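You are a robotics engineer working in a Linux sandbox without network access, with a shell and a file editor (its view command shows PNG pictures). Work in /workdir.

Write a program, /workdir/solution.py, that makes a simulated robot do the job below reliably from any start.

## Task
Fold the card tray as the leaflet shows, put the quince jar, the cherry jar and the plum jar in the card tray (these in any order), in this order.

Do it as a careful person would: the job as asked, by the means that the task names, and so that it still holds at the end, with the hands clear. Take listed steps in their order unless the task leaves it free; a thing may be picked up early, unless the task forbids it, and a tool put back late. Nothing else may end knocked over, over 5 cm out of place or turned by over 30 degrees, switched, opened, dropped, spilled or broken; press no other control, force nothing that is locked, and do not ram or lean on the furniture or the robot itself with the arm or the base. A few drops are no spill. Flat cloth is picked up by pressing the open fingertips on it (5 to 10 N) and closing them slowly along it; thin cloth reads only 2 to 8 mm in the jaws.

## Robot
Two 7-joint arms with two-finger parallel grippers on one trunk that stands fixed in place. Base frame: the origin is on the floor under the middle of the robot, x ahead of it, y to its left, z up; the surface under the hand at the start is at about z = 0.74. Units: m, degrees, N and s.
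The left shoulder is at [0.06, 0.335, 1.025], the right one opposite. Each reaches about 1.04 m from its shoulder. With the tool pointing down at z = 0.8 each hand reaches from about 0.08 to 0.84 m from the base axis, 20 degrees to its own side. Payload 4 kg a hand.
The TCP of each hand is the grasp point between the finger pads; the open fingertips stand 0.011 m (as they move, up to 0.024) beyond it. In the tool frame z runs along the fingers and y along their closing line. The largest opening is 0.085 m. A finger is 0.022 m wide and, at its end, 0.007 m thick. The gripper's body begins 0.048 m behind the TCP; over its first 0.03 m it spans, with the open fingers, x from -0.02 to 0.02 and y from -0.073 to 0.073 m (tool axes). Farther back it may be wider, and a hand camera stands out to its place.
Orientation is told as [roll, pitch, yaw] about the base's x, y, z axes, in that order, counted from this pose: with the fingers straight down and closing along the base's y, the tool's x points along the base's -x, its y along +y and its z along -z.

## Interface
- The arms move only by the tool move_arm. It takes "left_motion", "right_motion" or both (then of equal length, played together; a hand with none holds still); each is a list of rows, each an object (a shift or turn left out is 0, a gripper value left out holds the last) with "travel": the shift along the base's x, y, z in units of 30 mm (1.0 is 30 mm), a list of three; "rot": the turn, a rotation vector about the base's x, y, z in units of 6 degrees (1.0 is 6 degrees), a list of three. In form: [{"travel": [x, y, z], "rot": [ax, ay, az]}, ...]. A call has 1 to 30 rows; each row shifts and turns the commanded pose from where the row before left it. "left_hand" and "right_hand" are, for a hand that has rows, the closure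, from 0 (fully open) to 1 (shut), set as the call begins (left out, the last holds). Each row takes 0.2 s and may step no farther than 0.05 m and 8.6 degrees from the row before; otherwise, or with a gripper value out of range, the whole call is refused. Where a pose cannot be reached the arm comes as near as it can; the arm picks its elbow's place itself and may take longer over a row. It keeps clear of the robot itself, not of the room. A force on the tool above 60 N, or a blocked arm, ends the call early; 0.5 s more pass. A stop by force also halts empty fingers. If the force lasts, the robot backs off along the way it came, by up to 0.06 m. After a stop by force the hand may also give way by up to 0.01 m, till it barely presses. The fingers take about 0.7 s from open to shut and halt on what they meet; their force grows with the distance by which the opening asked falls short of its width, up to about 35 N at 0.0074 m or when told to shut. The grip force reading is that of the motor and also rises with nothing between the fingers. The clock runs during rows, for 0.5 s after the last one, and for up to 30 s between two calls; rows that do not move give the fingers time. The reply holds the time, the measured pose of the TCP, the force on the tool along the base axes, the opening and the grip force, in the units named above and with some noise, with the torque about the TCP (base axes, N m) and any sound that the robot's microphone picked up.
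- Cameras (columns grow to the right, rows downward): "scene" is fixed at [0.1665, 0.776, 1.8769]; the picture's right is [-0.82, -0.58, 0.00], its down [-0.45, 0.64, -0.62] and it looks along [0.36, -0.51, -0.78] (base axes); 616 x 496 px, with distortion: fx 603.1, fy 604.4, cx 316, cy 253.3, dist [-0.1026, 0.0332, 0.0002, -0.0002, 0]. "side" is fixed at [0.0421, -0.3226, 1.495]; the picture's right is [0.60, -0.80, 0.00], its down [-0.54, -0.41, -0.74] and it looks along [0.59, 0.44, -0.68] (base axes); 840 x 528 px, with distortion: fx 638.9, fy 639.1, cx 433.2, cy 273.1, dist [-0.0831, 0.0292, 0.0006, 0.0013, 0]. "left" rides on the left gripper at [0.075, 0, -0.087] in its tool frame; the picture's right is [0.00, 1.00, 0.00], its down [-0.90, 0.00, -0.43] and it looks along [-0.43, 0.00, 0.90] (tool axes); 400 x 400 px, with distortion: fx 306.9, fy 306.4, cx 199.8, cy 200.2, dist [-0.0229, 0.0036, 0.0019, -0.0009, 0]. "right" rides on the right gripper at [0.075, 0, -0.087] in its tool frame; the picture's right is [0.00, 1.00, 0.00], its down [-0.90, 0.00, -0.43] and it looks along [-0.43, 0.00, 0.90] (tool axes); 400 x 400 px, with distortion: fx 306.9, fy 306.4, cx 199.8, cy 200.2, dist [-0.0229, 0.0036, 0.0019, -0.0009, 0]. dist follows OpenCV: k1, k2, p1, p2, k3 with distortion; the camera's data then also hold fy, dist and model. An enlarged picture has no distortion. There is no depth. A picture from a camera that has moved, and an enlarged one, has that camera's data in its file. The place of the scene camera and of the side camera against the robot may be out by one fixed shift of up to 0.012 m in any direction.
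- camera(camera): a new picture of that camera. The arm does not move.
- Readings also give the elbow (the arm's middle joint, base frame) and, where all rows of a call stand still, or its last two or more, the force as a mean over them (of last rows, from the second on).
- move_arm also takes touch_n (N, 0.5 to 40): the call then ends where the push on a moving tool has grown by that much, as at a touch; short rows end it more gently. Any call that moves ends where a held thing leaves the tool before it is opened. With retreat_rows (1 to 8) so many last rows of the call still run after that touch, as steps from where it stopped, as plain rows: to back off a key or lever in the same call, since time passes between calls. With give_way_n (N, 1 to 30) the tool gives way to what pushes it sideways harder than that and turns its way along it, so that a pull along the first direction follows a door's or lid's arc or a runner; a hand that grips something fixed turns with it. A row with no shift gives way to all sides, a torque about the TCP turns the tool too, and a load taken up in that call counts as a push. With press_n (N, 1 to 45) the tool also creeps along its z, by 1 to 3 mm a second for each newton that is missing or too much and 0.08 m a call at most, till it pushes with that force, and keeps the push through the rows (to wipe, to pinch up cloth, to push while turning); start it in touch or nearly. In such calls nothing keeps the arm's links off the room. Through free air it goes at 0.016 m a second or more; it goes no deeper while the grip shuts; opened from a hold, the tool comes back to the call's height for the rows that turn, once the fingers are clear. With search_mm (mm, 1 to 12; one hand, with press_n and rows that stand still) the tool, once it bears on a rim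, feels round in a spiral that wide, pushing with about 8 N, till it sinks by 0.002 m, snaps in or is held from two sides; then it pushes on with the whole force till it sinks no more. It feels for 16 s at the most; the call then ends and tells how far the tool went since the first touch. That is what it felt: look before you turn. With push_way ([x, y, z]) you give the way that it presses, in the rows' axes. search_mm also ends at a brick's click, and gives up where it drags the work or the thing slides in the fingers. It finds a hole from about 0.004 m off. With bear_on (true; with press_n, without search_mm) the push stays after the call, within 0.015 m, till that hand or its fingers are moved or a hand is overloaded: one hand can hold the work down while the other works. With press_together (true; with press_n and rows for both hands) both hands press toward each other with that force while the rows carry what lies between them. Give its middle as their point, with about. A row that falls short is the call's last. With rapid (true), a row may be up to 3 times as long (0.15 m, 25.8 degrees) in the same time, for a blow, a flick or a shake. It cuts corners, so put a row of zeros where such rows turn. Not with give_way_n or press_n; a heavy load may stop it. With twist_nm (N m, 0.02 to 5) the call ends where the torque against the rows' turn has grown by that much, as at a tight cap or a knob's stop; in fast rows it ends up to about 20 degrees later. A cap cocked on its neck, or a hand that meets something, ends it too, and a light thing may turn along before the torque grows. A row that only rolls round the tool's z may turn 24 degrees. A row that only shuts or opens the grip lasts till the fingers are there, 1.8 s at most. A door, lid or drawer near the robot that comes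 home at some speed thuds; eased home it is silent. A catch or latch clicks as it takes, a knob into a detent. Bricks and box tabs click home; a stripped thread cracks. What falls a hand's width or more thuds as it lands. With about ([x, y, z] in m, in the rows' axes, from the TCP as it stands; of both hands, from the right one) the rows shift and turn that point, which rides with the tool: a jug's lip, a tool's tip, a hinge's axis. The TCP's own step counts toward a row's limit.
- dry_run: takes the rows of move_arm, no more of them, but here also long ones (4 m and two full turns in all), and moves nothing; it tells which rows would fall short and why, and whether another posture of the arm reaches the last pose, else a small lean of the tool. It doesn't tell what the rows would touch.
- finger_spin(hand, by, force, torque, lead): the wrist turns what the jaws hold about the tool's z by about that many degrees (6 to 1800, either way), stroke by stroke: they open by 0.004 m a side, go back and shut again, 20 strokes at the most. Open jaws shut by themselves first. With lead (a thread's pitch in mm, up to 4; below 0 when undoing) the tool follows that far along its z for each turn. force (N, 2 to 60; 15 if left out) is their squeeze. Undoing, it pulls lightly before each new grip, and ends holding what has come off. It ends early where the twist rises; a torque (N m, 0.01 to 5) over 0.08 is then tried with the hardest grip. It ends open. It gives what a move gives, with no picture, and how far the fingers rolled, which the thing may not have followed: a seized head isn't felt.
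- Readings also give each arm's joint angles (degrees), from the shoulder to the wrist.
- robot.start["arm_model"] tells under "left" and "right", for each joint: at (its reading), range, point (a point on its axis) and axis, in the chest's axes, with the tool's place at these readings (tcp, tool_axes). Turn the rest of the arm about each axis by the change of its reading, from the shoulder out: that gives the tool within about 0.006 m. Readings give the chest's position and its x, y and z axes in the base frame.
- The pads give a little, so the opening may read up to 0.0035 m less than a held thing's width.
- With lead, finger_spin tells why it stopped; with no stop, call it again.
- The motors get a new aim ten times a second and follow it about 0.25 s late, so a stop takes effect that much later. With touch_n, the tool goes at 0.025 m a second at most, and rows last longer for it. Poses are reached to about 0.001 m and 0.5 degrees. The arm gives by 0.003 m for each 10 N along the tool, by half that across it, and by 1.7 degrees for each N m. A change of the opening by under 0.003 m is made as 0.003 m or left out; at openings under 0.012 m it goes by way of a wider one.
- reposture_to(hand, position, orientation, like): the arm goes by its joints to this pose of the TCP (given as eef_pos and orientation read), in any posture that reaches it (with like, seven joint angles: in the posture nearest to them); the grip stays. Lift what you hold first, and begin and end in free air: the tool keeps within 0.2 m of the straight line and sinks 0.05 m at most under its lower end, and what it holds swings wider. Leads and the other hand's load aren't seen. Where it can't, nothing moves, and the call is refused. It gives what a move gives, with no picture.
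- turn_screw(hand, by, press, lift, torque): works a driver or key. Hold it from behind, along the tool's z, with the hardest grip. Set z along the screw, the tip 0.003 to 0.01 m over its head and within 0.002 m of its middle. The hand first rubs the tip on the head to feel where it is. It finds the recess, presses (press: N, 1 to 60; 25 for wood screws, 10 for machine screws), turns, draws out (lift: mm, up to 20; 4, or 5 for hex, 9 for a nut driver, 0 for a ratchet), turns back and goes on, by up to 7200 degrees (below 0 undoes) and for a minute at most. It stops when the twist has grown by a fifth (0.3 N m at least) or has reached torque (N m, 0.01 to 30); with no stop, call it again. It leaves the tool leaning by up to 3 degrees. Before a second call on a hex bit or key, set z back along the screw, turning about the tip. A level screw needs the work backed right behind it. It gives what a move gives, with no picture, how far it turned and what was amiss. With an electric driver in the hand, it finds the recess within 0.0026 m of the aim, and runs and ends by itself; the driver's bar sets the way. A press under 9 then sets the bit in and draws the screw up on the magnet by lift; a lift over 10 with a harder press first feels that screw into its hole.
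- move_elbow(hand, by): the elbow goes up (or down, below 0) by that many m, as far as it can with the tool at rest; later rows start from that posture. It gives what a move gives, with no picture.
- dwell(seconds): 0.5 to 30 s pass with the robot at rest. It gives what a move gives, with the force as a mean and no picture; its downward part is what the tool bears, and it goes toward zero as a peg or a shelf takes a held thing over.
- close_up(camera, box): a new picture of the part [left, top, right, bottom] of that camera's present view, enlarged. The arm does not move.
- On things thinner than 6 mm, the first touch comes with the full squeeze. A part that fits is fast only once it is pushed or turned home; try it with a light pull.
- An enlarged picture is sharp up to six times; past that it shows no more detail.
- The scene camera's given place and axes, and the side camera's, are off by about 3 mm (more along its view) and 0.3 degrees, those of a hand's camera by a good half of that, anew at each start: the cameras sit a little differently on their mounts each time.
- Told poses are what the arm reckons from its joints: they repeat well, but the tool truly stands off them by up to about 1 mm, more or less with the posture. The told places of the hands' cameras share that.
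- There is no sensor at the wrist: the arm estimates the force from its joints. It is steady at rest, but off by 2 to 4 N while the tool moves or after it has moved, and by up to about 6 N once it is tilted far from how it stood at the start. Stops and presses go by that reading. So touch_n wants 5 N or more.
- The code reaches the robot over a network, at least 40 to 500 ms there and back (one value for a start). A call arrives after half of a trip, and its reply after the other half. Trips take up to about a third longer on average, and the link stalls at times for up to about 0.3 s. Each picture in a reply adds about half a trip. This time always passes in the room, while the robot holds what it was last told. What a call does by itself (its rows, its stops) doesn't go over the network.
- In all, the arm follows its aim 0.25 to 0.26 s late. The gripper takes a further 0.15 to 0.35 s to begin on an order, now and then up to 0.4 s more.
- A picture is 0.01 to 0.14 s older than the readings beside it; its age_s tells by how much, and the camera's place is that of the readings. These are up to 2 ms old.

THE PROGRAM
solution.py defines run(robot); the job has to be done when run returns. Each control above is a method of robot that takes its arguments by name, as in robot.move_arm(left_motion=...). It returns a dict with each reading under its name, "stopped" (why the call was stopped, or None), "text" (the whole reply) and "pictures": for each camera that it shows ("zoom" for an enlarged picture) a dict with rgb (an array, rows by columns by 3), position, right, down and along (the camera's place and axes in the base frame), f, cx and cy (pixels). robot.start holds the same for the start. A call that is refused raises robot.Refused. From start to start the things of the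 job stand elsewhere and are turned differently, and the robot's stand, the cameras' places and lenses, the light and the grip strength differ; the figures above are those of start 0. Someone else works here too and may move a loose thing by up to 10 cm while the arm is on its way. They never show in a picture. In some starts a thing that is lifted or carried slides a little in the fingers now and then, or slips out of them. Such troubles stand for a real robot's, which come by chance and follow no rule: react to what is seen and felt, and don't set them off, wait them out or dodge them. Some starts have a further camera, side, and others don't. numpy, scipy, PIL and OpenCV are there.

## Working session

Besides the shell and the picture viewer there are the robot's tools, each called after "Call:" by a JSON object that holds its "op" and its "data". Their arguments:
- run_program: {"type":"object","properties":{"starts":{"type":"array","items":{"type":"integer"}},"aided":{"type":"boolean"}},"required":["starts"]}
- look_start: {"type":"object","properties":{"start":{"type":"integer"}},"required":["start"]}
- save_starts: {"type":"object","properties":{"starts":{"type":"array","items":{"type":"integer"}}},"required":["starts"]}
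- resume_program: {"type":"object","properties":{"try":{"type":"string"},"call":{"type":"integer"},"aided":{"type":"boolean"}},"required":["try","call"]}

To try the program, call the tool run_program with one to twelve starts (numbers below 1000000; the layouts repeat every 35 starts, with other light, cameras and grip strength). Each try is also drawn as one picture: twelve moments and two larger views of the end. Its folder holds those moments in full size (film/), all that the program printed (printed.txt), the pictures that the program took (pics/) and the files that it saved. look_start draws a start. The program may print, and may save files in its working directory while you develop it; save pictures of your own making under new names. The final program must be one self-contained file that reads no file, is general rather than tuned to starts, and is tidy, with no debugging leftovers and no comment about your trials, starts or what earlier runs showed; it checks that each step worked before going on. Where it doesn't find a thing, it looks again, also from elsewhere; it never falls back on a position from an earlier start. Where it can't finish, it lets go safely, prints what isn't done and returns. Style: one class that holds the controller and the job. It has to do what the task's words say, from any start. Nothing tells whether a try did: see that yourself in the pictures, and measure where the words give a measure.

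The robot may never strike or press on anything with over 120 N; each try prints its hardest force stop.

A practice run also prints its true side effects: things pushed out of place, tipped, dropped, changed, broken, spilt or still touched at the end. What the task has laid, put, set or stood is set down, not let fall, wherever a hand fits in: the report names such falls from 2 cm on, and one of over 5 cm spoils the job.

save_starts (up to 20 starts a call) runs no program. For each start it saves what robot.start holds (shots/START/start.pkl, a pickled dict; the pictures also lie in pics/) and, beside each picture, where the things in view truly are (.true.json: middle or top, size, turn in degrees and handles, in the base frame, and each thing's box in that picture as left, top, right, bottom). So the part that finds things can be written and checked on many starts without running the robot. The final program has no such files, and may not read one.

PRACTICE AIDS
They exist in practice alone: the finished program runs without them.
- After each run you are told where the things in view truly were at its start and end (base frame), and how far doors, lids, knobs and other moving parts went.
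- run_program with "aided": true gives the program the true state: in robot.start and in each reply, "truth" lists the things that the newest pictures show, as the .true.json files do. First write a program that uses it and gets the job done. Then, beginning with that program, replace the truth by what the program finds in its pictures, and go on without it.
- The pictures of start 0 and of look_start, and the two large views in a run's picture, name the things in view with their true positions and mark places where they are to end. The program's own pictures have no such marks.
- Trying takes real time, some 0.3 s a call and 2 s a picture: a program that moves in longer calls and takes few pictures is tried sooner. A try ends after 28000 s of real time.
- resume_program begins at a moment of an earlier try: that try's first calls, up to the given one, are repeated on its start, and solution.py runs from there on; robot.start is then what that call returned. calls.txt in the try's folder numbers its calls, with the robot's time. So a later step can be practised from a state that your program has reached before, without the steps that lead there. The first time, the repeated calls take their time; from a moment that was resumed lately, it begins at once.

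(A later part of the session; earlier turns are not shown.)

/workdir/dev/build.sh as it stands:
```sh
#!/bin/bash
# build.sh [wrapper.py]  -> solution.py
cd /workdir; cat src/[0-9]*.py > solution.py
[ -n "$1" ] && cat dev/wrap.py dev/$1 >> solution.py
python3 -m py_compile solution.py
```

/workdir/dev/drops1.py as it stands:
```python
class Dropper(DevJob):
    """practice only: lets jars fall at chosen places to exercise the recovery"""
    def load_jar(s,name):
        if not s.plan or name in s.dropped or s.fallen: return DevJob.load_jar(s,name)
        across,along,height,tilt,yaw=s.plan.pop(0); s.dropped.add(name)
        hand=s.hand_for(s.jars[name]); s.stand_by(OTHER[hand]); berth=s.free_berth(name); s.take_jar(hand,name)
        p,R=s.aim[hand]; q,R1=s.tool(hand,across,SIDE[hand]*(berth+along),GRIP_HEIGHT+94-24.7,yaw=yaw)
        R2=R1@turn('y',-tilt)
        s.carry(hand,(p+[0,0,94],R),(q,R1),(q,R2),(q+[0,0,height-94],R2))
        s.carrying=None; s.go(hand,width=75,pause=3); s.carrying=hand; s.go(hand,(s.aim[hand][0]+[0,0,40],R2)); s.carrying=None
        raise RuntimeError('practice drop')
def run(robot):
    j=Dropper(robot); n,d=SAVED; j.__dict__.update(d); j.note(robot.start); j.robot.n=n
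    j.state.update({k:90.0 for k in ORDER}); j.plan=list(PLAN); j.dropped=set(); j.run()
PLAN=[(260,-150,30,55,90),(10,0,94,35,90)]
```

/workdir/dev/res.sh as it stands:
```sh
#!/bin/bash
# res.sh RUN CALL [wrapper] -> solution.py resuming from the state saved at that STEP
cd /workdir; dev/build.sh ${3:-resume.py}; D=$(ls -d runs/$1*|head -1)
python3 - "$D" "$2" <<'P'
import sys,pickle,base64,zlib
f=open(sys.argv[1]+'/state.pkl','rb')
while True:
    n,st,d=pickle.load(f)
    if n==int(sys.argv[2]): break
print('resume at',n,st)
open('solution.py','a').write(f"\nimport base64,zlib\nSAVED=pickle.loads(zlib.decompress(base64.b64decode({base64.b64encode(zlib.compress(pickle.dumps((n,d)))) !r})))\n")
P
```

```bash
cd /workdir && cat src/50_jars.py src/60_job.py
```

```text
    # ------------------------------------------------------------------ jars

    def spare_reach(self, hand, tcp, rotation):
        """How much farther the arm could stretch in this pose."""
        shoulder = (np.array(self.robot.start["arm_model"][hand]["point"][1]) + self.reply["chest position"]) * 1000
        wrist = tcp - rotation[:, 2] * (WRIST_TO_TIP - self.finger_length(0))
        return WRIST_REACH - np.linalg.norm(wrist + TABLE_TOP - shoulder, axis=-1)

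    def gap_at(self, places, name, side_of):
        """How far these places are from the other jars and from the locked tray's walls.

        Behind a wall, as seen from the place side_of, the gap counts as negative.
        """
        gaps = np.full(places.shape[:-1], np.inf)
        if self.locked:
            gaps = self.outside(places) * np.sign(self.outside(side_of))
        for other, there in self.jars.items():
            if other != name:
                radius = JAR_RADIUS + 15 * (other in self.fallen)
                gaps = np.minimum(gaps, np.linalg.norm(places - there, axis=-1) - radius)
        return gaps

    def grasp_margin(self, hand, name, tcp, rotation, width=FULL_OPEN):
        """The least room, to things around and to the end of the arm's reach, for taking a jar so."""
        outline = tcp + HAND_OUTLINE @ rotation.T
        low = outline[outline[:, 2] < JAR_HEIGHT + 10, :2]
        return min(self.room_at(outline).min() - 10,
                   self.gap_at(low, name, tcp[:2]).min() - 5 + (FULL_OPEN - width) / 2,
                   self.spare_reach(hand, tcp, rotation), self.spare_reach(hand, tcp - 100 * rotation[:, 2], rotation))

    def choose_grasp(self, hand, name, height=GRIP_HEIGHT, yaws=(60, 90, 30, 10, 120, 150)):
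        """The tool's turn for taking a jar: upright if that fits, else leaning toward the robot."""
        tcp, choices = np.r_[self.jars[name], height], []
        for lean in (0, 12, 24, 34):
            for yaw in yaws:
                rotation = turn("z", SIDE[hand] * yaw) @ turn("y", -lean if yaw <= 90 else lean) @ TOOL_DOWN
                choices.append((min(self.grasp_margin(hand, name, tcp, rotation), 10) - 0.05 * lean, rotation))
        return max(choices, key=lambda choice: choice[0])[1]

    def hand_for(self, place):
        return "left" if place[1] > self.state["y"] / 2 else "right"

    def in_the_way(self, places, margin=0.0):
        """Whether jars at these places would hinder the sliding or the folding of the blank."""
        start, goal = self.frame(), self.frame() if self.blank_placed() else self.work_frame()
        across, along = np.moveaxis(abs(self.in_frame(places, goal)) - margin, -1, 0)
        hinders = ((across < 68) & (along < 405)) | ((across < 200) & (along < 275))
        for frame in np.linspace(start, goal, 12):
            hinders |= self.on_blank(places, frame, JAR_RADIUS + 8 + margin)
            for hand in SIDE:
                hinders |= np.linalg.norm(places - self.notch(hand, frame), axis=-1) < 95 + margin
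        return hinders

    def parking_place(self, hand, name):
        """The nearest other free place on the table where an upright hand can take this jar again."""
        start, places = self.jars[name], MAP[::4, ::4].reshape(-1, 2)
        distances = np.linalg.norm(places - start, axis=1)
        spare = self.spare_reach(hand, np.c_[places, np.full(len(places), GRIP_HEIGHT + 100)], TOOL_DOWN)
        good = (ndimage.binary_erosion(self.bare, np.ones((45, 45)))[::4, ::4].ravel() & ~self.in_the_way(places, 25)
                & (self.room_at(places) > 85) & (spare > 15) & (distances > 25)
                & (SIDE[hand] * (places[:, 1] - self.state["y"]) > 0))
        if not good.any():
            raise RuntimeError(f"there is no free place for the {name} jar")
        places, distances, spare = places[good], distances[good], spare[good]
        ways = start + (places - start) * np.linspace(0, 1, 25)[:, None, None]
        costs = distances + 150 * self.blocked(name, ways) + 1000 * (self.gap_at(places, name, places) < 78)
        costs += 20 * np.maximum(min(self.room_at(start), 75) - self.room_at(ways).min(0), 0)
        costs += 10 * (np.maximum(125 - self.room_at(places), 0) + np.maximum(30 - spare, 0))
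        costs += 2 * np.maximum(self.table_edge + 100 - places[:, 0], 0)
        return places[np.argmin(costs)]

    def blocked(self, name, ways):
        """Whether a jar has to be lifted over something on these ways from its place."""
        gaps = self.gap_at(ways, name, self.jars[name])
        return gaps.min(0) < np.minimum(gaps[0] - 3, 65)

    def near_jar(self, hand, name):
        """Lower the open hand round a jar by stages, looking at each; False if the jar has moved."""
        rotation = self.choose_grasp(hand, name)

        def above(distance):
            return np.r_[self.jars[name], GRIP_HEIGHT] - distance * rotation[:, 2], rotation

        self.rise(hand, height=130)
        cramped = self.grasp_margin(hand, name, above(0)[0], rotation) < 0
        self.go(hand, above(120), above(90), width=FULL_OPEN, pause=1)
        self.settle(hand)
        expected = self.jars[name]
        if name not in self.note_jars([self.snap(hand)]):
            raise RuntimeError(f"the {name} jar is not where it was")
        if np.linalg.norm(self.jars[name] - expected) > 15:
            return False
        self.go(hand, above(75), above(50), width=NARROW_OPEN if cramped else FULL_OPEN)
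        if not self.lid_at(hand, self.jars[name]):
            return False
        if self.go(hand, above(0), step=10, touch=12):
            raise RuntimeError(f"the fingers met something on their way to the {name} jar")
        return self.lid_at(hand, self.jars[name])

    def take_jar(self, hand, name):
        for _ in range(5):
            if self.hand_for(self.jars[name]) != hand:
                raise RuntimeError(f"the {name} jar has been moved over to the other hand's side")
            if self.near_jar(hand, name):
                break
        else:
            raise RuntimeError(f"the {name} jar does not stay in one place")
        self.grip(hand, name, 2 * JAR_RADIUS)

    def grip(self, hand, name, width):
        self.go(hand, width=0, pause=5)
        if abs(self.opening(hand) - width) > 6:
            raise RuntimeError(f"the fingers have not closed on the {name} jar")
        self.carrying, self.taken_from = hand, self.aim[hand]
        self.loaded_jars.discard(name)

    def carry(self, hand, *waypoints, **options):
        touched = self.go(hand, *waypoints, **{"step": 20, **options})
        if self.opening(hand) < 2 * JAR_RADIUS - 10:
            raise RuntimeError("the jar has slipped out of the fingers")
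        return touched

    def set_down(self, hand, height):
        """Lower the jar till it bears, as it should at this height; a touch above that has to be felt twice."""
        position, rotation = self.aim[hand]
        felt = np.inf
        for _ in range(4):
            self.carry(hand, (np.r_[position[:2], height - 8], rotation), step=4, touch=10)
            felt, last = self.pose(hand)[0][2] - height, felt
            if felt < 3 or abs(felt - last) < 3:
                break
        if felt > 30:
            raise RuntimeError("the jar met something on its way down")

    def let_go(self, hand, width=FULL_OPEN):
        self.carrying = None
        self.go(hand, width=width, pause=4)
        position, rotation = self.aim[hand]
        self.go(hand, (position - 60 * rotation[:, 2], rotation), step=12)
        self.rise(hand)

    def put_back(self, hand):
        """Return the jar in hand to where it was taken from."""
        (position, rotation), (tcp, grasp) = self.aim[hand], self.taken_from
        height = GRIP_HEIGHT + JAR_HEIGHT + 25
        self.carry(hand, (np.r_[position[:2], height], rotation), (np.r_[tcp[:2], height], grasp))
        self.set_down(hand, tcp[2])
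        self.let_go(hand)

    def shift_jar(self, hand, name, place, spin=0.0):
        """Carry the jar in hand to this place on the table, no higher than need be, and leave it there."""
        tcp, rotation = self.aim[hand]
        lift = JAR_HEIGHT + 20 if self.blocked(name, np.linspace(self.jars[name], place, 25)) else 22
        self.carry(hand, (tcp + [0, 0, lift], rotation), (np.r_[place, tcp[2] + lift], turn("z", spin) @ rotation))
        self.set_down(hand, tcp[2])
        self.let_go(hand)
        self.jars[name] = place

    def park_jar(self, name):
        """Stand a jar aside, where it is out of the way and easy to take again."""
        hand = self.hand_for(self.jars[name])
        if hand in self.holds or OTHER[hand] not in self.holds:
            self.stand_by(OTHER[hand])
        self.take_jar(hand, name)
        self.shift_jar(hand, name, self.parking_place(hand, name))
        if name not in self.note_jars([self.snap(hand)]):
            raise RuntimeError(f"the {name} jar does not stand where it was put")

    def study_fallen(self, hand, name):
        """Look at a lying jar from right above to note its middle; returns the bearing of its lid."""
        self.rise(hand)
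        for wanted in (0.8, 0.75, 0.65, 0.55):
            expected = self.jars[name]
            self.go(hand, self.upright(hand, *(expected + [-32, 32 * SIDE[hand]]), 135, 135), width=FULL_OPEN, pause=1)
            view = self.snap(hand)
            if name in self.note_jars([view]):
                raise RuntimeError(f"the {name} jar is standing after all")
            score, heading, self.jars[name] = self.match_fallen(view, expected)
            if score > wanted and np.linalg.norm(self.jars[name] - expected) < 10:
                return heading
        raise RuntimeError(f"it is not clear how the {name} jar lies")

    def take_fallen(self, hand, name, tcp, rotation, size=2 * JAR_RADIUS, width=FULL_OPEN):
        def above(distance):
            return tcp - distance * rotation[:, 2], rotation

        self.go(hand, above(150), above(75), width=width)
        self.settle(hand)
        self.go(hand, above(0), step=8, touch=20)
        if np.linalg.norm(self.pose(hand)[0] - tcp) > 18:
            raise RuntimeError(f"the fingers met something on their way to the {name} jar")
        self.grip(hand, name, size)

    def lay_clear(self, hand, name):
        """Take a lying jar by its sides or its ends, and lay it where it can be swung upright.

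        The grasp with more room comes first; if that has failed, the other one.
        """
        place, heading = self.swinging_place(hand, name), self.study_fallen(hand, name)
        grasps = []
        for quarter, size, height, widths in ((0, 2 * JAR_RADIUS, JAR_RADIUS + 4, (FULL_OPEN, NARROW_OPEN)),
                                              (90, JAR_HEIGHT, JAR_RADIUS + 14, (FULL_OPEN,))):
            yaw = (SIDE[hand] * heading + quarter + 8) % 180 - 8
            rotation, choices = self.choose_grasp(hand, name, height, [yaw]), []
            for width in widths:
                for shift in np.linspace(-1, 1, 5) * ((width - size) / 2 - 3):
                    tcp = np.r_[self.jars[name], height] + shift * rotation[:, 1]
                    margin = self.grasp_margin(hand, name, tcp, rotation, width)
                    merit = min(margin, 8) + 0.1 * (width - size - abs(shift))
                    choices.append((merit, (tcp, rotation, size, width), SIDE[hand] * (90 - quarter - yaw)))
            grasps.append(max(choices, key=lambda choice: choice[0]))
        _, grasp, spin = sorted(grasps, key=lambda choice: -choice[0])[self.tries[name] % 2]
        self.tries[name] += 1
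        self.take_fallen(hand, name, *grasp)
        self.shift_jar(hand, name, place, spin)

    def swinging_place(self, hand, name):
        """A place beyond the tray's end with room for the hand to lean far to the left and to the right."""
        places = np.array([(self.table_edge + across, self.state["y"] + SIDE[hand] * along)
                           for across in range(60, 300, 10) for along in (310, 350, 390)])
        strips = places[:, None] + [(x, y) for x in (-60, 0, 60) for y in range(-160, 161, 40)]
        margins = np.minimum(self.gap_at(strips, name, strips) - 15, self.room_at(strips) - 15).min(1)
        for lean in (-45, 45):
            spare = self.spare_reach(hand, np.c_[places, np.full(len(places), 70)], turn("x", lean) @ TOOL_DOWN)
            margins = np.minimum(margins, np.minimum(spare - 25, 350 - spare))
        if margins.max() < 0:
            raise RuntimeError(f"there is no room to stand the {name} jar up")
        merits = np.minimum(margins, 25) + 0.2 * np.minimum(places[:, 0] - self.table_edge, 130)
        merits -= 0.02 * np.linalg.norm(places - self.jars[name], axis=1)
        return places[np.argmax(np.where(margins < 0, -np.inf, merits))]

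    def stand_up(self, name):
        """Lay a fallen jar clear, take it leaning toward its lid, and swing the hand as far the other way."""
        hand = self.hand_for(self.jars[name])
        self.stand_by(OTHER[hand])
        self.lay_clear(hand, name)
        heading = self.study_fallen(hand, name)
        axes = turn("z", heading)
        upright = turn("z", SIDE[hand] * (SIDE[hand] * heading % 180)) @ TOOL_DOWN
        before, after = (axes @ turn("y", lean) @ axes.T @ upright for lean in (45, -45))
        tcp = np.r_[self.jars[name], JAR_RADIUS + 3] + axes[:, 0] * (GRIP_HEIGHT - JAR_HEIGHT / 2 - 4)
        self.take_fallen(hand, name, tcp, before)
        self.carry(hand, (tcp + [0, 0, 38], before), (tcp + [0, 0, 38], after))
        self.set_down(hand, GRIP_HEIGHT - 4)
        self.let_go(hand)
        self.go(hand, self.upright(hand, *tcp[:2], 170, 90))
        if name not in self.note_jars([self.snap(hand)]):
            raise RuntimeError(f"the {name} jar does not stand where it was put")

    def outside(self, places):
        """How far these places lie outside the folded tray's walls; negative within them."""
        return (abs(self.in_frame(places, self.frame())) - [WALL_CREASE, 118]).max(-1)

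    def in_tray(self, name):
        """Whether this jar has been set down in the tray, and was last seen standing there."""
        return name in self.loaded_jars - self.fallen and self.outside(self.jars[name]) < 8 - JAR_RADIUS

    def free_berth(self, name):
        """How far along the tray this jar goes: the jars keep the order in which they stand."""
        alongs = {other: self.in_frame(place, self.frame())[1] for other, place in self.jars.items()}
        berths = [-JAR_PITCH, 0.0, JAR_PITCH]
        for other in filter(self.in_tray, self.jars):
            berths.remove(min(berths, key=lambda berth: abs(berth - alongs[other])))
        waiting = sorted((other for other in self.jars if not self.in_tray(other)), key=alongs.get)
        return berths[waiting.index(name)]

    def load_jar(self, name):
        """Lift a jar over the wall and set it down on the tray's floor.

        A jar that has fallen into the tray, or that only a leaning hand can take, is first stood aside.
        """
        hand = self.hand_for(self.jars[name])
        if self.outside(self.jars[name]) < 0 or self.choose_grasp(hand, name)[2, 2] > -0.99:
            return self.park_jar(name)
        self.stand_by(OTHER[hand])
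        berth = self.free_berth(name)

        def over_berth(height):
            return self.tool(hand, 0, SIDE[hand] * berth, GRIP_HEIGHT + height - self.finger_length(0), yaw=90)

        self.take_jar(hand, name)
        tcp, rotation = self.aim[hand]
        lift = JAR_HEIGHT + 22
        self.carry(hand, (tcp + [0, 0, lift], rotation), over_berth(lift))
        self.set_down(hand, GRIP_HEIGHT + CARD)
        self.let_go(hand, 72)
        self.loaded_jars.add(name)
        self.jars[name] = over_berth(0)[0][:2]
        if name not in self.note_jars([self.snap(hand)]) | self.look(hand):
            raise RuntimeError(f"the {name} jar does not stand where it was put")

    # ------------------------------------------------------------------ the job

    def blank_placed(self):
        if max(self.state["wall", NEAR], self.state["wall", FAR]) > 8:
            return True
        return np.all(abs(self.frame() - self.work_frame()) < [7, 15, 5])

    def place_blank(self):
        if not self.calibrated:
            self.calibrate()
        if not self.blank_placed():
            self.slide_blank()
            self.stand_by("right")
            self.look("left")

    def raise_walls(self, hand):
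        self.hold_floor(OTHER[hand])
        self.look(hand)
        for wall in (FAR, NEAR):
            if self.state["wall", wall] < 62:
                self.raise_wall(hand, wall)
        self.look(hand, {("wall", wall): (0, 100) for wall in (NEAR, FAR)})

    def fold_ears(self, hand):
        self.take_over(hand)
        for wall in (NEAR, FAR):
            if self.state["ear", hand, wall] < 60:
                self.fold_ear(hand, wall)
        self.look(hand, {("ear", hand, wall): (0, 100) for wall in (NEAR, FAR)})

    def take_over(self, hand):
        """Have the other hand hold the floor, and look where that leaves the tray."""
        if OTHER[hand] not in self.holds:
            self.hold_floor(OTHER[hand])
            self.look(hand)

    def lift_end(self, hand):
        self.take_over(hand)
        if self.state["inner", hand] < 14:
            self.curl_flap(hand)
        if self.state["inner", hand] >= 14:
            self.raise_flap(hand)

    def lock_end(self, hand):
        """Roll one end over its ears and drive its tabs into the floor."""
        helper = OTHER[hand]
        if not self.locked:
            self.stand_by(hand)
            self.look(helper, {("wall", wall): (60, 100) for wall in (NEAR, FAR)})
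            self.draw_walls_in(helper)
        elif helper not in self.holds:
            self.stand_by(hand)
            self.press_end(helper)
        if self.state["top", hand] + self.state["inner", hand] < 60:
            self.look(hand, {("outer", hand): (20, 80)})
            self.break_top_crease(hand)
        if self.roll_end(hand) or self.clicks >= 2:
            self.press_end(hand)
        if not self.locked:
            self.leave_ears(helper)

    def note_locked(self, hand):
        free = self.free_creases()
        self.locked.add(hand)
        self.state.update(dict.fromkeys(set(free) - set(self.free_creases()), 90.0))
        self.clicks = 0

    def next_step(self):
        """The first thing that is not done yet, as (what it is, method, arguments); None at the end."""
        state = self.state
        if self.lost:
            return "look the table over", self.survey, ()
        if len(self.locked) < 2:
            for name in sorted(self.jars, key=lambda name: -abs(self.jars[name][1] - state["y"])):
                if self.in_the_way(self.jars[name]) and name in self.fallen:
                    return f"stand the {name} jar up", self.stand_up, (name,)
                if self.in_the_way(self.jars[name]):
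                    return f"move the {name} jar aside", self.park_jar, (name,)
            if not (self.calibrated and self.blank_placed()):
                return "slide the blank into place", self.place_blank, ()
            for wall, word in ((FAR, "far"), (NEAR, "near")):
                if state["wall", wall] < 9:
                    return f"crease the {word} wall", self.break_wall_crease, ("left", wall)
            if min(state["wall", NEAR], state["wall", FAR]) < 62:
                return "raise the long walls", self.raise_walls, ("left",)
            for hand in ("left", "right"):
                if min(state["ear", hand, NEAR], state["ear", hand, FAR]) < 60 and state["outer", hand] < 30:
                    return f"fold the {hand} ears in", self.fold_ears, (hand,)
            for hand in ("right", "left"):
                if state["outer", hand] < 30:
                    return f"raise the {hand} end wall", self.lift_end, (hand,)
            for hand in ("left", "right"):
                if hand not in self.locked:
                    return f"roll and lock the {hand} end", self.lock_end, (hand,)
        waiting = sorted((name for name in self.jars if not self.in_tray(name)),
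                         key=lambda name: (self.outside(self.jars[name]) > 0, name not in self.fallen,
                                           abs(self.free_berth(name))))
        steps = [(f"stand the {name} jar up", self.stand_up, (name,)) if name in self.fallen else
                 (f"put the {name} jar in the tray", self.load_jar, (name,)) for name in waiting]
        steps += [(f"find the {name} jar", self.survey, ()) for name in JARS if name not in self.jars]
        return min(steps, key=lambda step: self.tries[step[0]] // 2, default=None)

    def withdraw(self):
        """Get both hands off whatever they touch, the working one first; a jar in hand is set down."""
        hand = self.carrying
        if hand and self.opening(hand) > 2 * JAR_RADIUS - 10:
            self.attempt("set the jar down", self.put_back, hand)
        self.carrying = None
        for hand in sorted(SIDE, key=lambda hand: hand in self.holds):
            if hand not in self.holds:
                self.settle(hand)
            if 2 < self.opening(hand) < FULL_OPEN - 5 and hand not in self.holds:
                self.attempt("open the fingers", self.go, hand, width=min(self.opening(hand) + 20, FULL_OPEN), pause=4)
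            self.attempt("lift a hand", self.rise, hand)
            if self.table_edge is not None:
                self.attempt("draw a hand back", self.stand_by, hand)

    def attempt(self, words, method, *arguments, **options):
        try:
            method(*arguments, **options)
        except (RuntimeError, self.robot.Refused) as trouble:
            print(f"Could not {words}: {trouble}")
            return False
        return True

    def run(self):
        while (step := self.next_step()) is not None:
            words, method, arguments = step
            self.tries[words] += 1
            if self.tries[words] > (15 if self.lost else 6):
                print("Giving up trying to", words)
                break
            if not self.attempt(words, method, *arguments):
                self.withdraw()
                self.lost = True
            if method == self.lock_end and self.clicks >= 2:
                self.note_locked(*arguments)
        self.withdraw()
        if len(self.locked) < 2:
            print("Not done: the card tray is not folded and locked")
        for name in JARS:
            if name not in self.jars or not self.in_tray(name):
                print(f"Not done: the {name} jar is not in the tray")


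def run(robot):
    TrayJob(robot).run()
```

```bash
cd /workdir && grep "^STEP" runs/092_start110/log.txt | tail -8; N=$(grep "^STEP.*put the" runs/092_start110/log.txt | head -1 | cut -d' ' -f2); echo N=$N; dev/res.sh 092_start110 $N drops1.py; tail -c 1500 solution.py | head -c 300; ls runs | tail -8
```

```text
STEP 180 t=394/844 raise the right end wall edge 348.0 q[668.5 400.2] c[ 647.9 -381.3] p[ 472.3 -361 ]
STEP 201 t=446/971 raise the left end wall edge 348.0 q[668.5 400.2] c[ 647.9 -381.3] p[ 472.3 -361 ]
STEP 232 t=523/1136 roll and lock the left end edge 348.0 q[671.1 400.5] c[ 647.9 -381.3] p[ 472.3 -361 ]
STEP 295 t=648/1421 roll and lock the right end edge 348.0 q[670.8 399.6] c[ 647.9 -381.3] p[ 472.3 -361 ]
STEP 344 t=735/1650 put the plum jar in the tray edge 348.0 q[670.8 399.6] c[ 647.9 -381.3] p[ 472.3 -361 ]
STEP 366 t=776/1725 put the quince jar in the tray edge 348.0 q[670.8 399.6] c[ 647.9 -381.3] p[476  80.]
STEP 384 t=807/1775 put the cherry jar in the tray edge 348.0 q[474.2 143.4] c[ 647.9 -381.3] p[475   71.9]
STEP 402 t=842/1833 None edge 348.0 q[474.2 143.4] c[471.9   2.8] p[476.2  80.6]
N=344
resume at 344 put the plum jar in the tray
pqpo505JdxnZf5h5ygzc0A7eAq4D8r8g85ZZmaBdvQGx31M//6EGcacs8jMA+3sDY77oP77P5tdzDmNzBzQzt7guE9Kq/el9NwqfcpxYubg6xyo9YAhcZcX+xO1+BsM0ja9+MnATNx/gqDWCwbDdWpYH2YtmyCo9YRBcB6bmdcHN3mZrOyToNYb+sd5bFgf5kxTEtT6Q9/0kZsWf4NB28ghjuIyWZqjoNYl+sV9cFqthmXoZnKFq7hM1XeioNYnesV9cNrUh6FbyRmu4jJV34uCWqfoE/fJaXN+ZeBGcoazt091_start98
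091_start99
092_start1
092_start108
092_start109
092_start110
092_start111
092_start96
```

Call:
{"op": "resume_program", "data": {"try": "092_start110", "call": 344, "aided": true}}

```text
start 110: the program ran to its end; ended at 1024 s after 163 calls; force stops 0; side effects: harvest quince was dropped, not set down; quince jar was let fall 9 cm into its place; picture: runs/093_start110/film.png
truly, at the start (base frame, m): card tray middle [0.536, 0.052, 0.741], turned 59.0 degrees; quince jar middle [0.668, 0.397, 0.776], turned -146.0 degrees; card tray inside top [0.533, 0.054, 0.743], turned 59.0 degrees; cherry jar middle [0.65, -0.385, 0.776], turned -118.0 degrees; plum jar middle [0.477, -0.305, 0.776], turned 45.0 degrees; card tray left front ear middle [0.543, -0.126, 0.741], turned to 0.0 degrees (shut 90.0, open 0.0); card tray left inner wall middle [0.422, -0.141, 0.741], turned to 0.0 degrees (shut 90.0, open 0.0); card tray left wall top middle [0.44, -0.112, 0.741], turned to 0.0 degrees (shut 90.0, open 0.0); card tray left outer wall middle [0.457, -0.082, 0.741], turned to 0.0 degrees (shut 90.0, open 0.0); card tray right back ear middle [0.529, 0.23, 0.741], turned to 0.0 degrees (shut 90.0, open 0.0); card tray right outer wall middle [0.615, 0.185, 0.741], turned to 0.0 degrees (shut 90.0, open 0.0); card tray back wall middle [0.452, 0.102, 0.741], turned to 0.0 degrees (shut 90.0, open 0.0); card tray right wall top middle [0.633, 0.215, 0.741], turned to 0.0 degrees (shut 90.0, open 0.0); card tray right inner wall middle [0.65, 0.245, 0.741], turned to 0.0 degrees (shut 90.0, open 0.0); card tray left back ear middle [0.377, -0.028, 0.741], turned to 0.0 degrees (shut 90.0, open 0.0); card tray front wall middle [0.621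, 0.002, 0.741], turned to 0.0 degrees (shut 90.0, open 0.0)
truly, at the end (base frame, m): card tray middle [0.472, 0.071, 0.741], turned 89.0 degrees; quince jar middle [0.475, 0.142, 0.779], turned -66.0 degrees; card tray inside top [0.468, 0.071, 0.743], turned 89.0 degrees; cherry jar middle [0.471, -0.001, 0.779], turned -150.0 degrees; plum jar middle [0.471, 0.063, 0.779], turned 13.0 degrees; card tray left wall top middle [0.468, -0.049, 0.804], turned to 94.8 degrees (shut 90.0, open 0.0); card tray right wall top middle [0.475, 0.191, 0.804], turned to 92.6 degrees (shut 90.0, open 0.0); card tray left back ear middle [0.432, -0.048, 0.772], turned to 89.6 degrees (shut 90.0, open 0.0); card tray left outer wall middle [0.468, -0.052, 0.773], turned to 89.6 degrees (shut 90.0, open 0.0); card tray right back ear middle [0.438, 0.192, 0.772], turned to 89.6 degrees (shut 90.0, open 0.0); card tray right outer wall middle [0.475, 0.195, 0.773], turned to 89.6 degrees (shut 90.0, open 0.0); card tray left inner wall middle [0.469, -0.045, 0.773], turned to 84.6 degrees (shut 90.0, open 0.0); card tray right inner wall middle [0.475, 0.187, 0.773], turned to 86.7 degrees (shut 90.0, open 0.0); card tray left front ear middle [0.504, -0.05, 0.771], turned to 89.6 degrees (shut 90.0, open 0.0); card tray right front ear middle [0.511, 0.19, 0.771], turned to 89.6 degrees (shut 90.0, open 0.0); card tray back wall middle [0.405, 0.073, 0.773], turned to 89.4 degrees (shut 90.0, open 0.0)
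truly, parts that move: card tray left front ear turns from 90 (shut) to 0 (open) degrees: 0 at the start, -0.8 to 132.5 on the way, 89.6 at the end; card tray left inner wall turns from 90 (shut) to 0 (open) degrees: 0 at the start, 0 to 104.3 on the way, 84.6 at the end; card tray left wall top turns from 90 (shut) to 0 (open) degrees: 0 at the start, 0 to 99.5 on the way, 94.8 at the end; card tray left outer wall turns from 90 (shut) to 0 (open) degrees: 0 at the start, 0 to 91 on the way, 89.6 at the end; card tray right back ear turns from 90 (shut) to 0 (open) degrees: 0 at the start, 0 to 129.7 on the way, 89.6 at the end; card tray right outer wall turns from 90 (shut) to 0 (open) degrees: 0 at the start, 0 to 90.7 on the way, 89.6 at the end; card tray back wall turns from 90 (shut) to 0 (open) degrees: 0 at the start, 0 to 133.3 on the way, 89.4 at the end; card tray right wall top turns from 90 (shut) to 0 (open) degrees: 0 at the start, 0 to 98.6 on the way, 92.6 at the end
Could not put the plum jar in the tray the right hand fell short of a pose
Could not put the quince jar in the tray practice drop
```

```bash
cd /workdir && grep -v "^ " runs/093_start110/log.txt | cut -c1-200 | head -60
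```

```text
STEP 344 t=735/0 put the plum jar in the tray edge 348.0 q[670.8 399.6] c[ 647.9 -381.3] p[ 472.3 -361 ]
[345] rise L(-2,114.0,91.6) F(-1,1,-0)  NW=89? FW=89 LNE=90 LFE=90 RNE=90 RFE=90 LO=90 LT=93 LI=87 RO=90 RT=95 RI=84 |-2,-4,2 a0 
[346] rise L(-3,114.0,150.9) F(-2,2,0)  NW=89 FW=89 LNE=90 LFE=90? RNE=90 RFE=90 LO=90 LT=93 LI=87 RO=90 RT=95 RI=84 |-2,-4,2 a0 
[347] stand_by L(-41,220.0,170.6) F(-1,1,-0)  NW=89 FW=89 LNE=90 LFE=90? RNE=90 RFE=90 LO=90 LT=93 LI=87 RO=90 RT=95 RI=84 |-2,-4,2 a0 
[348] rise R(0,-119.1,92.1) F(1,-0,-1)  NW=89 FW=89 LNE=90 LFE=90? RNE=90 RFE=90 LO=90 LT=93 LI=87 RO=90 RT=95 RI=84 |-2,-4,2 a0 
[349] rise R(0,-119.4,130.5) F(3,-1,-0)  NW=89 FW=89 LNE=90 LFE=90? RNE=90 RFE=90 LO=90 LT=93 LI=87 RO=90 RT=95 RI=84 |-2,-4,2 a0 
[350] near_jar R(11,-437.7,127.0) F(2,-2,1) w85  NW=89 FW=89 LNE=90 LFE=90 RNE=90 RFE=90 LO=90 LT=93 LI=87 RO=90 RT=95 RI=84? |-2,-4,2 a0 
[352] near_jar R(13,-437.3,86.1) F(2,-2,2) w85  NW=89 FW=89 LNE=90 LFE=90 RNE=90? RFE=90 LO=90 LT=93 LI=87 RO=90 RT=95 RI=84 |-2,-4,2 a0 
[354] near_jar R(13,-437.4,36.2) F(0,-1,3) w85  NW=89 FW=89 LNE=90 LFE=90 RNE=90? RFE=90 LO=90 LT=93 LI=87 RO=90 RT=95 RI=84 |-2,-4,2 a0 
[356] grip R(13,-437.6,27.5) F(1,-2,2) w54  NW=89 FW=89 LNE=90 LFE=90 RNE=90? RFE=90 LO=90 LT=93 LI=87 RO=90 RT=95 RI=84 |-2,-4,2 a0 
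[357] load_jar R(260,-151.4,122.4) F(0,-0,-1) w54  NW=89 FW=89 LNE=90 LFE=90 RNE=90? RFE=90 LO=90 LT=93 LI=87 RO=90 RT=95 RI=84? |-2,-4,2 a0 pz95t2  right hand out of reach, approached as far as the a
FAIL 357 put the plum jar in the tray the right hand fell short of a pose
[358] put_back R(12,-438.0,124.0) F(1,0,-0) w54  NW=89 FW=89 LNE=90 LFE=90 RNE=90? RFE=90 LO=90 LT=93 LI=87 RO=90 RT=95 RI=84 |-2,-4,2 a0 pz97t0 
[359] set_down R(12,-438.9,27.4) F(1,-0,0) w54  NW=89 FW=89 LNE=90 LFE=90 RNE=90 RFE=90 LO=90 LT=93 LI=87 RO=90 RT=95 RI=84? |-2,-4,2 a0 row 27 (right hand): touch
[360] let_go R(12,-437.8,35.9) F(1,-1,1) w85  NW=89 FW=89 LNE=90 LFE=90 RNE=90 RFE=90 LO=90 LT=93 LI=87 RO=90 RT=95 RI=84? |-2,-4,2 a0 
[361] let_go R(11,-438.1,95.6) F(2,-1,0) w85  NW=89 FW=89 LNE=90 LFE=90 RNE=90 RFE=90 LO=90 LT=93 LI=87 RO=90 RT=95 RI=84? |-2,-4,2 a0 
[362] rise R(12,-438.7,162.7) F(1,-1,0) w85  NW=89 FW=89 LNE=90 LFE=90 RNE=90? RFE=90 LO=90 LT=93 LI=87 RO=90 RT=95 RI=84 |-2,-4,2 a0 
[363] stand_by L(-40,220.2,170.4) F(-2,1,-0)  NW=89 FW=89 LNE=90 LFE=90 RNE=90? RFE=90 LO=90 LT=93 LI=87 RO=90 RT=95 RI=84 |-2,-4,2 a0 
[364] stand_by R(-40,-219.4,170.9) F(1,-1,1)  NW=89 FW=89? LNE=90 LFE=90 RNE=90 RFE=90 LO=90 LT=93 LI=87 RO=90 RT=95 RI=84 |-2,-4,2 a0 
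STEP 364 t=779/76 look the table over edge 348.0 q[670.8 399.6] c[ 647.9 -381.3] p[ 474.7 -361.6]
[365] rise R(-40,-219.6,240.4) F(1,-0,1)  NW=89 FW=89? LNE=90 LFE=90 RNE=90 RFE=90 LO=90 LT=93 LI=87 RO=90 RT=95 RI=84 |-2,-4,2 a0 
[367] rise L(-40,220.2,240.2) F(-2,0,0)  NW=89 FW=89 LNE=90 LFE=90 RNE=90? RFE=90 LO=90 LT=93 LI=87 RO=90 RT=95 RI=84 |-2,-4,2 a0 
[369] survey L(-86,91.1,320.4) F(-2,2,-0) R(-77,-247.7,320.5) F(0,-2,1)  NW=89 FW=89? LNE=90 LFE=90 RNE=90 RFE=90 LO=90 LT=93 LI=87 RO=90 RT=95 RI=84 |-2,-4,2 a0 
[372] survey L(114,96.4,319.6) F(-3,1,-0) R(123,-242.7,320.1) F(-2,-1,0)  NW=89? FW=89 LNE=90 LFE=90 RNE=90 RFE=90 LO=90 LT=93 LI=87 RO=90 RT=95 RI=84 |-2,-4,2 a0 
[375] survey L(108,336.0,319.8) F(-2,1,-1) R(130,-481.8,320.2) F(1,-1,0)  NW=89? FW=89? LNE=90 LFE=90 RNE=90? RFE=90? LO=90 LT=93 LI=87 RO=90? RT=95? RI=84? |-2,-4,2 a0 
FIT True mis0.0002 1.0s [471.7  74.4  -1.1] err(0.7,2.4,-0.1) NW=89 FW=90 LNE=90 LFE=90 RNE=90 RFE=90 LO=90 LT=90/93 LI=90/87 RO=90 RT=90/95 RI=90/84
STEP 377 t=794/106 put the plum jar in the tray edge 348.0 q[668.1 397.7] c[ 650.9 -382.3] p[ 475.6 -362.3]
[378] stand_by L(-40,219.1,170.6) F(-1,1,0)  NW=89 FW=89 LNE=90 LFE=90 RNE=90 RFE=90? LO=90 LT=93 LI=87 RO=90 RT=95 RI=84 |-1,-2,2 a0 
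[379] near_jar R(13,-435.4,126.8) F(2,-1,1) w85  NW=89 FW=89 LNE=90 LFE=90 RNE=90? RFE=90 LO=90 LT=93 LI=87 RO=90 RT=95 RI=84 |-1,-2,2 a0 
[381] near_jar R(12,-435.2,86.1) F(2,-1,2) w85  NW=89 FW=89 LNE=90 LFE=90 RNE=90? RFE=90 LO=90 LT=93 LI=87 RO=90 RT=95 RI=84 |-1,-2,2 a0 
[383] near_jar R(12,-435.5,35.7) F(1,0,3) w85  NW=89 FW=89 LNE=90 LFE=90 RNE=90? RFE=90 LO=90 LT=93 LI=87 RO=90 RT=95 RI=84 |-1,-2,2 a0 
[385] grip R(12,-435.7,27.6) F(-1,0,3) w54  NW=89 FW=89 LNE=90 LFE=90 RNE=90? RFE=90 LO=90 LT=93 LI=87 RO=90 RT=95 RI=84 |-1,-2,2 a0 
[386] load_jar R(-0,0.1,121.5) F(1,-2,0) w54  NW=89 FW=89 LNE=90 LFE=90 RNE=90? RFE=90 LO=90 LT=93 LI=87 RO=90 RT=95 RI=84 |-1,-2,2 a0 pz94t0 
[387] set_down R(0,0.1,30.7) F(1,-1,-0) w54  NW=89 FW=89 LNE=90 LFE=90 RNE=90? RFE=90 LO=90 LT=93 LI=87 RO=90 RT=95 RI=84 |-1,-2,2 a0 row 25 (right hand): touch
[388] let_go R(0,0.2,35.0) F(1,-1,2) w72  NW=89 FW=89 LNE=90 LFE=90 RNE=90? RFE=90 LO=90 LT=93 LI=87 RO=90 RT=95 RI=84 |-1,-2,2 a0 
[389] let_go R(-0,-0.4,94.9) F(0,-2,-1) w72  NW=89 FW=89 LNE=90 LFE=90 RNE=90? RFE=90 LO=90 LT=93 LI=87 RO=90 RT=95 RI=84 |-1,-2,2 a0 
[390] rise R(-0,-0.4,158.4) F(1,-1,-1) w72  NW=89 FW=89 LNE=90 LFE=90 RNE=90? RFE=90 LO=90 LT=93 LI=87 RO=90 RT=95 RI=84 |-1,-2,2 a0 
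[392] look R(-0,-140.7,220.0) F(1,-1,1)  NW=89? FW=89 LNE=90 LFE=90 RNE=90 RFE=90 LO=90 LT=93 LI=87 RO=90 RT=95 RI=84 |-1,-2,2 a0 
[394] look R(-70,-180.6,269.5) F(2,-0,2)  NW=89 FW=89? LNE=90 LFE=90 RNE=90 RFE=90 LO=90 LT=93 LI=87 RO=90 RT=95 RI=84 |-1,-2,2 a0 
FIT True mis0.0000 0.2s [472.9  75.2  -1.4] err(1.9,3.2,-0.4) NW=88 FW=90 LNE=90 LFE=90 RNE=90 RFE=90 LO=90 LT=90/93 LI=90/87 RO=90 RT=90/95 RI=90/84
STEP 395 t=831/164 put the quince jar in the tray edge 348.0 q[668.1 397.7] c[ 650.9 -382.3] p[475.4  78.2]
[396] stand_by R(-40,-219.5,169.6) F(1,1,1)  NW=89 FW=89? LNE=90 LFE=90 RNE=90 RFE=90 LO=90 LT=93 LI=87 RO=90 RT=95 RI=84 |-2,-3,2 a0 
[397] near_jar L(187,327.3,126.2) F(-2,1,-0) w85  NW=89 FW=89 LNE=90? LFE=90 RNE=90 RFE=90 LO=90 LT=93 LI=87 RO=90 RT=95 RI=84 |-2,-3,2 a0 
[399] near_jar L(186,328.1,86.1) F(-2,1,1) w85  NW=89 FW=89 LNE=90? LFE=90 RNE=90 RFE=90 LO=90 LT=93 LI=87 RO=90 RT=95 RI=84 |-2,-3,2 a0 
[401] near_jar L(186,327.9,36.4) F(-1,1,-0) w85  NW=89 FW=89 LNE=90? LFE=90 RNE=90 RFE=90 LO=90 LT=93 LI=87 RO=90 RT=95 RI=84 |-2,-3,2 a0 
[403] grip L(187,327.6,28.1) F(-1,-0,2) w54  NW=89 FW=89 LNE=90? LFE=90 RNE=90 RFE=90 LO=90 LT=93 LI=87 RO=90 RT=95 RI=84 |-2,-3,2 a0 
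[404] load_jar L(10,83.0,124.8) F(-2,2,-2) w54  NW=89 FW=89 LNE=90 LFE=90 RNE=90 RFE=90? LO=90 LT=93 LI=87 RO=90 RT=95 RI=84 |-2,-3,2 a0 qz95t35 
[405] load_jar L(10,80.4,129.3) F(-2,3,0) w75  NW=89 FW=89 LNE=90 LFE=90 RNE=90 RFE=90? LO=90 LT=93 LI=87 RO=90 RT=95 RI=85 |-1,-4,1 a-1 qz-6t90 
[406] load_jar L(10,80.0,169.7) F(-1,3,-0) w75  NW=89 FW=89 LNE=90 LFE=90 RNE=90 RFE=90? LO=90 LT=93 LI=87 RO=90 RT=95 RI=85 |-1,-4,1 a-1 qz-6t90 
FAIL 406 put the quince jar in the tray practice drop
[407] attempt L(10,78.2,172.2) F(-1,2,-0) w85  NW=89 FW=89 LNE=90 LFE=90 RNE=90 RFE=90? LO=90 LT=93 LI=87 RO=90 RT=95 RI=85 |-1,-4,1 a-1 qz-6t90 
[408] stand_by L(-40,220.3,169.1) F(-1,1,1)  NW=89 FW=89? LNE=90 LFE=90 RNE=90 RFE=90 LO=90 LT=93 LI=87 RO=90 RT=95 RI=85 |-1,-4,1 a-1 qz-6t90 
[409] stand_by R(-39,-220.6,170.1) F(1,0,0)  NW=89 FW=89? LNE=90 LFE=90 RNE=90 RFE=90 LO=90 LT=93 LI=87 RO=90 RT=95 RI=85 |-1,-4,1 a-1 qz-6t90 
STEP 409 t=857/206 look the table over edge 348.0 q[667.3 398.4] c[ 650.9 -382.3] p[475.4  78.2] quince TILT 90
[410] rise R(-40,-220.1,240.5) F(1,-1,-1)  NW=89 FW=89? LNE=90 LFE=90 RNE=90 RFE=90 LO=90 LT=93 LI=87 RO=90 RT=95 RI=85 |-1,-4,1 a-1 qz-6t90 
[412] rise L(-40,220.0,239.7) F(-1,1,-0)  NW=89 FW=89 LNE=90 LFE=90 RNE=90? RFE=90 LO=90 LT=93 LI=87 RO=90 RT=95 RI=85 |-1,-4,1 a-1 qz-6t90 
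[414] survey L(-84,92.7,319.8) F(-2,2,0) R(-77,-247.1,319.6) F(2,-2,2)  NW=89 FW=89? LNE=90 LFE=90 RNE=90 RFE=90 LO=90 LT=93 LI=87 RO=90 RT=95 RI=85 |-1,-4,1 a-1 qz-6t90 
[417] survey L(116,97.3,319.5) F(-1,1,0) R(124,-242.7,319.8) F(-0,-1,1)  NW=89? FW=89 LNE=90 LFE=90 RNE=90 RFE=90 LO=90 LT=93 LI=87 RO=90 RT=95 RI=85 |-1,-4,1 a-1 qz-6t90 
[420] survey L(110,336.4,320.0) F(-1,1,0) R(130,-481.6,320.5) F(1,-1,0)  NW=89? FW=89? LNE=90 LFE=90 RNE=90? RFE=90? LO=90 LT=93 LI=87 RO=90? RT=95? RI=85? |-1,-4,1 a-1 qz-6t90 
[423] survey L(143,227.4,320.0) F(-1,2,1) R(156,-372.2,320.9) F(0,-0,2)  NW=89? FW=89 LNE=90 LFE=90 RNE=90? RFE=90 LO=90 LT=93 LI=87 RO=90 RT=95 RI=85 |-1,-4,1 a-1 qz-6t90 
```

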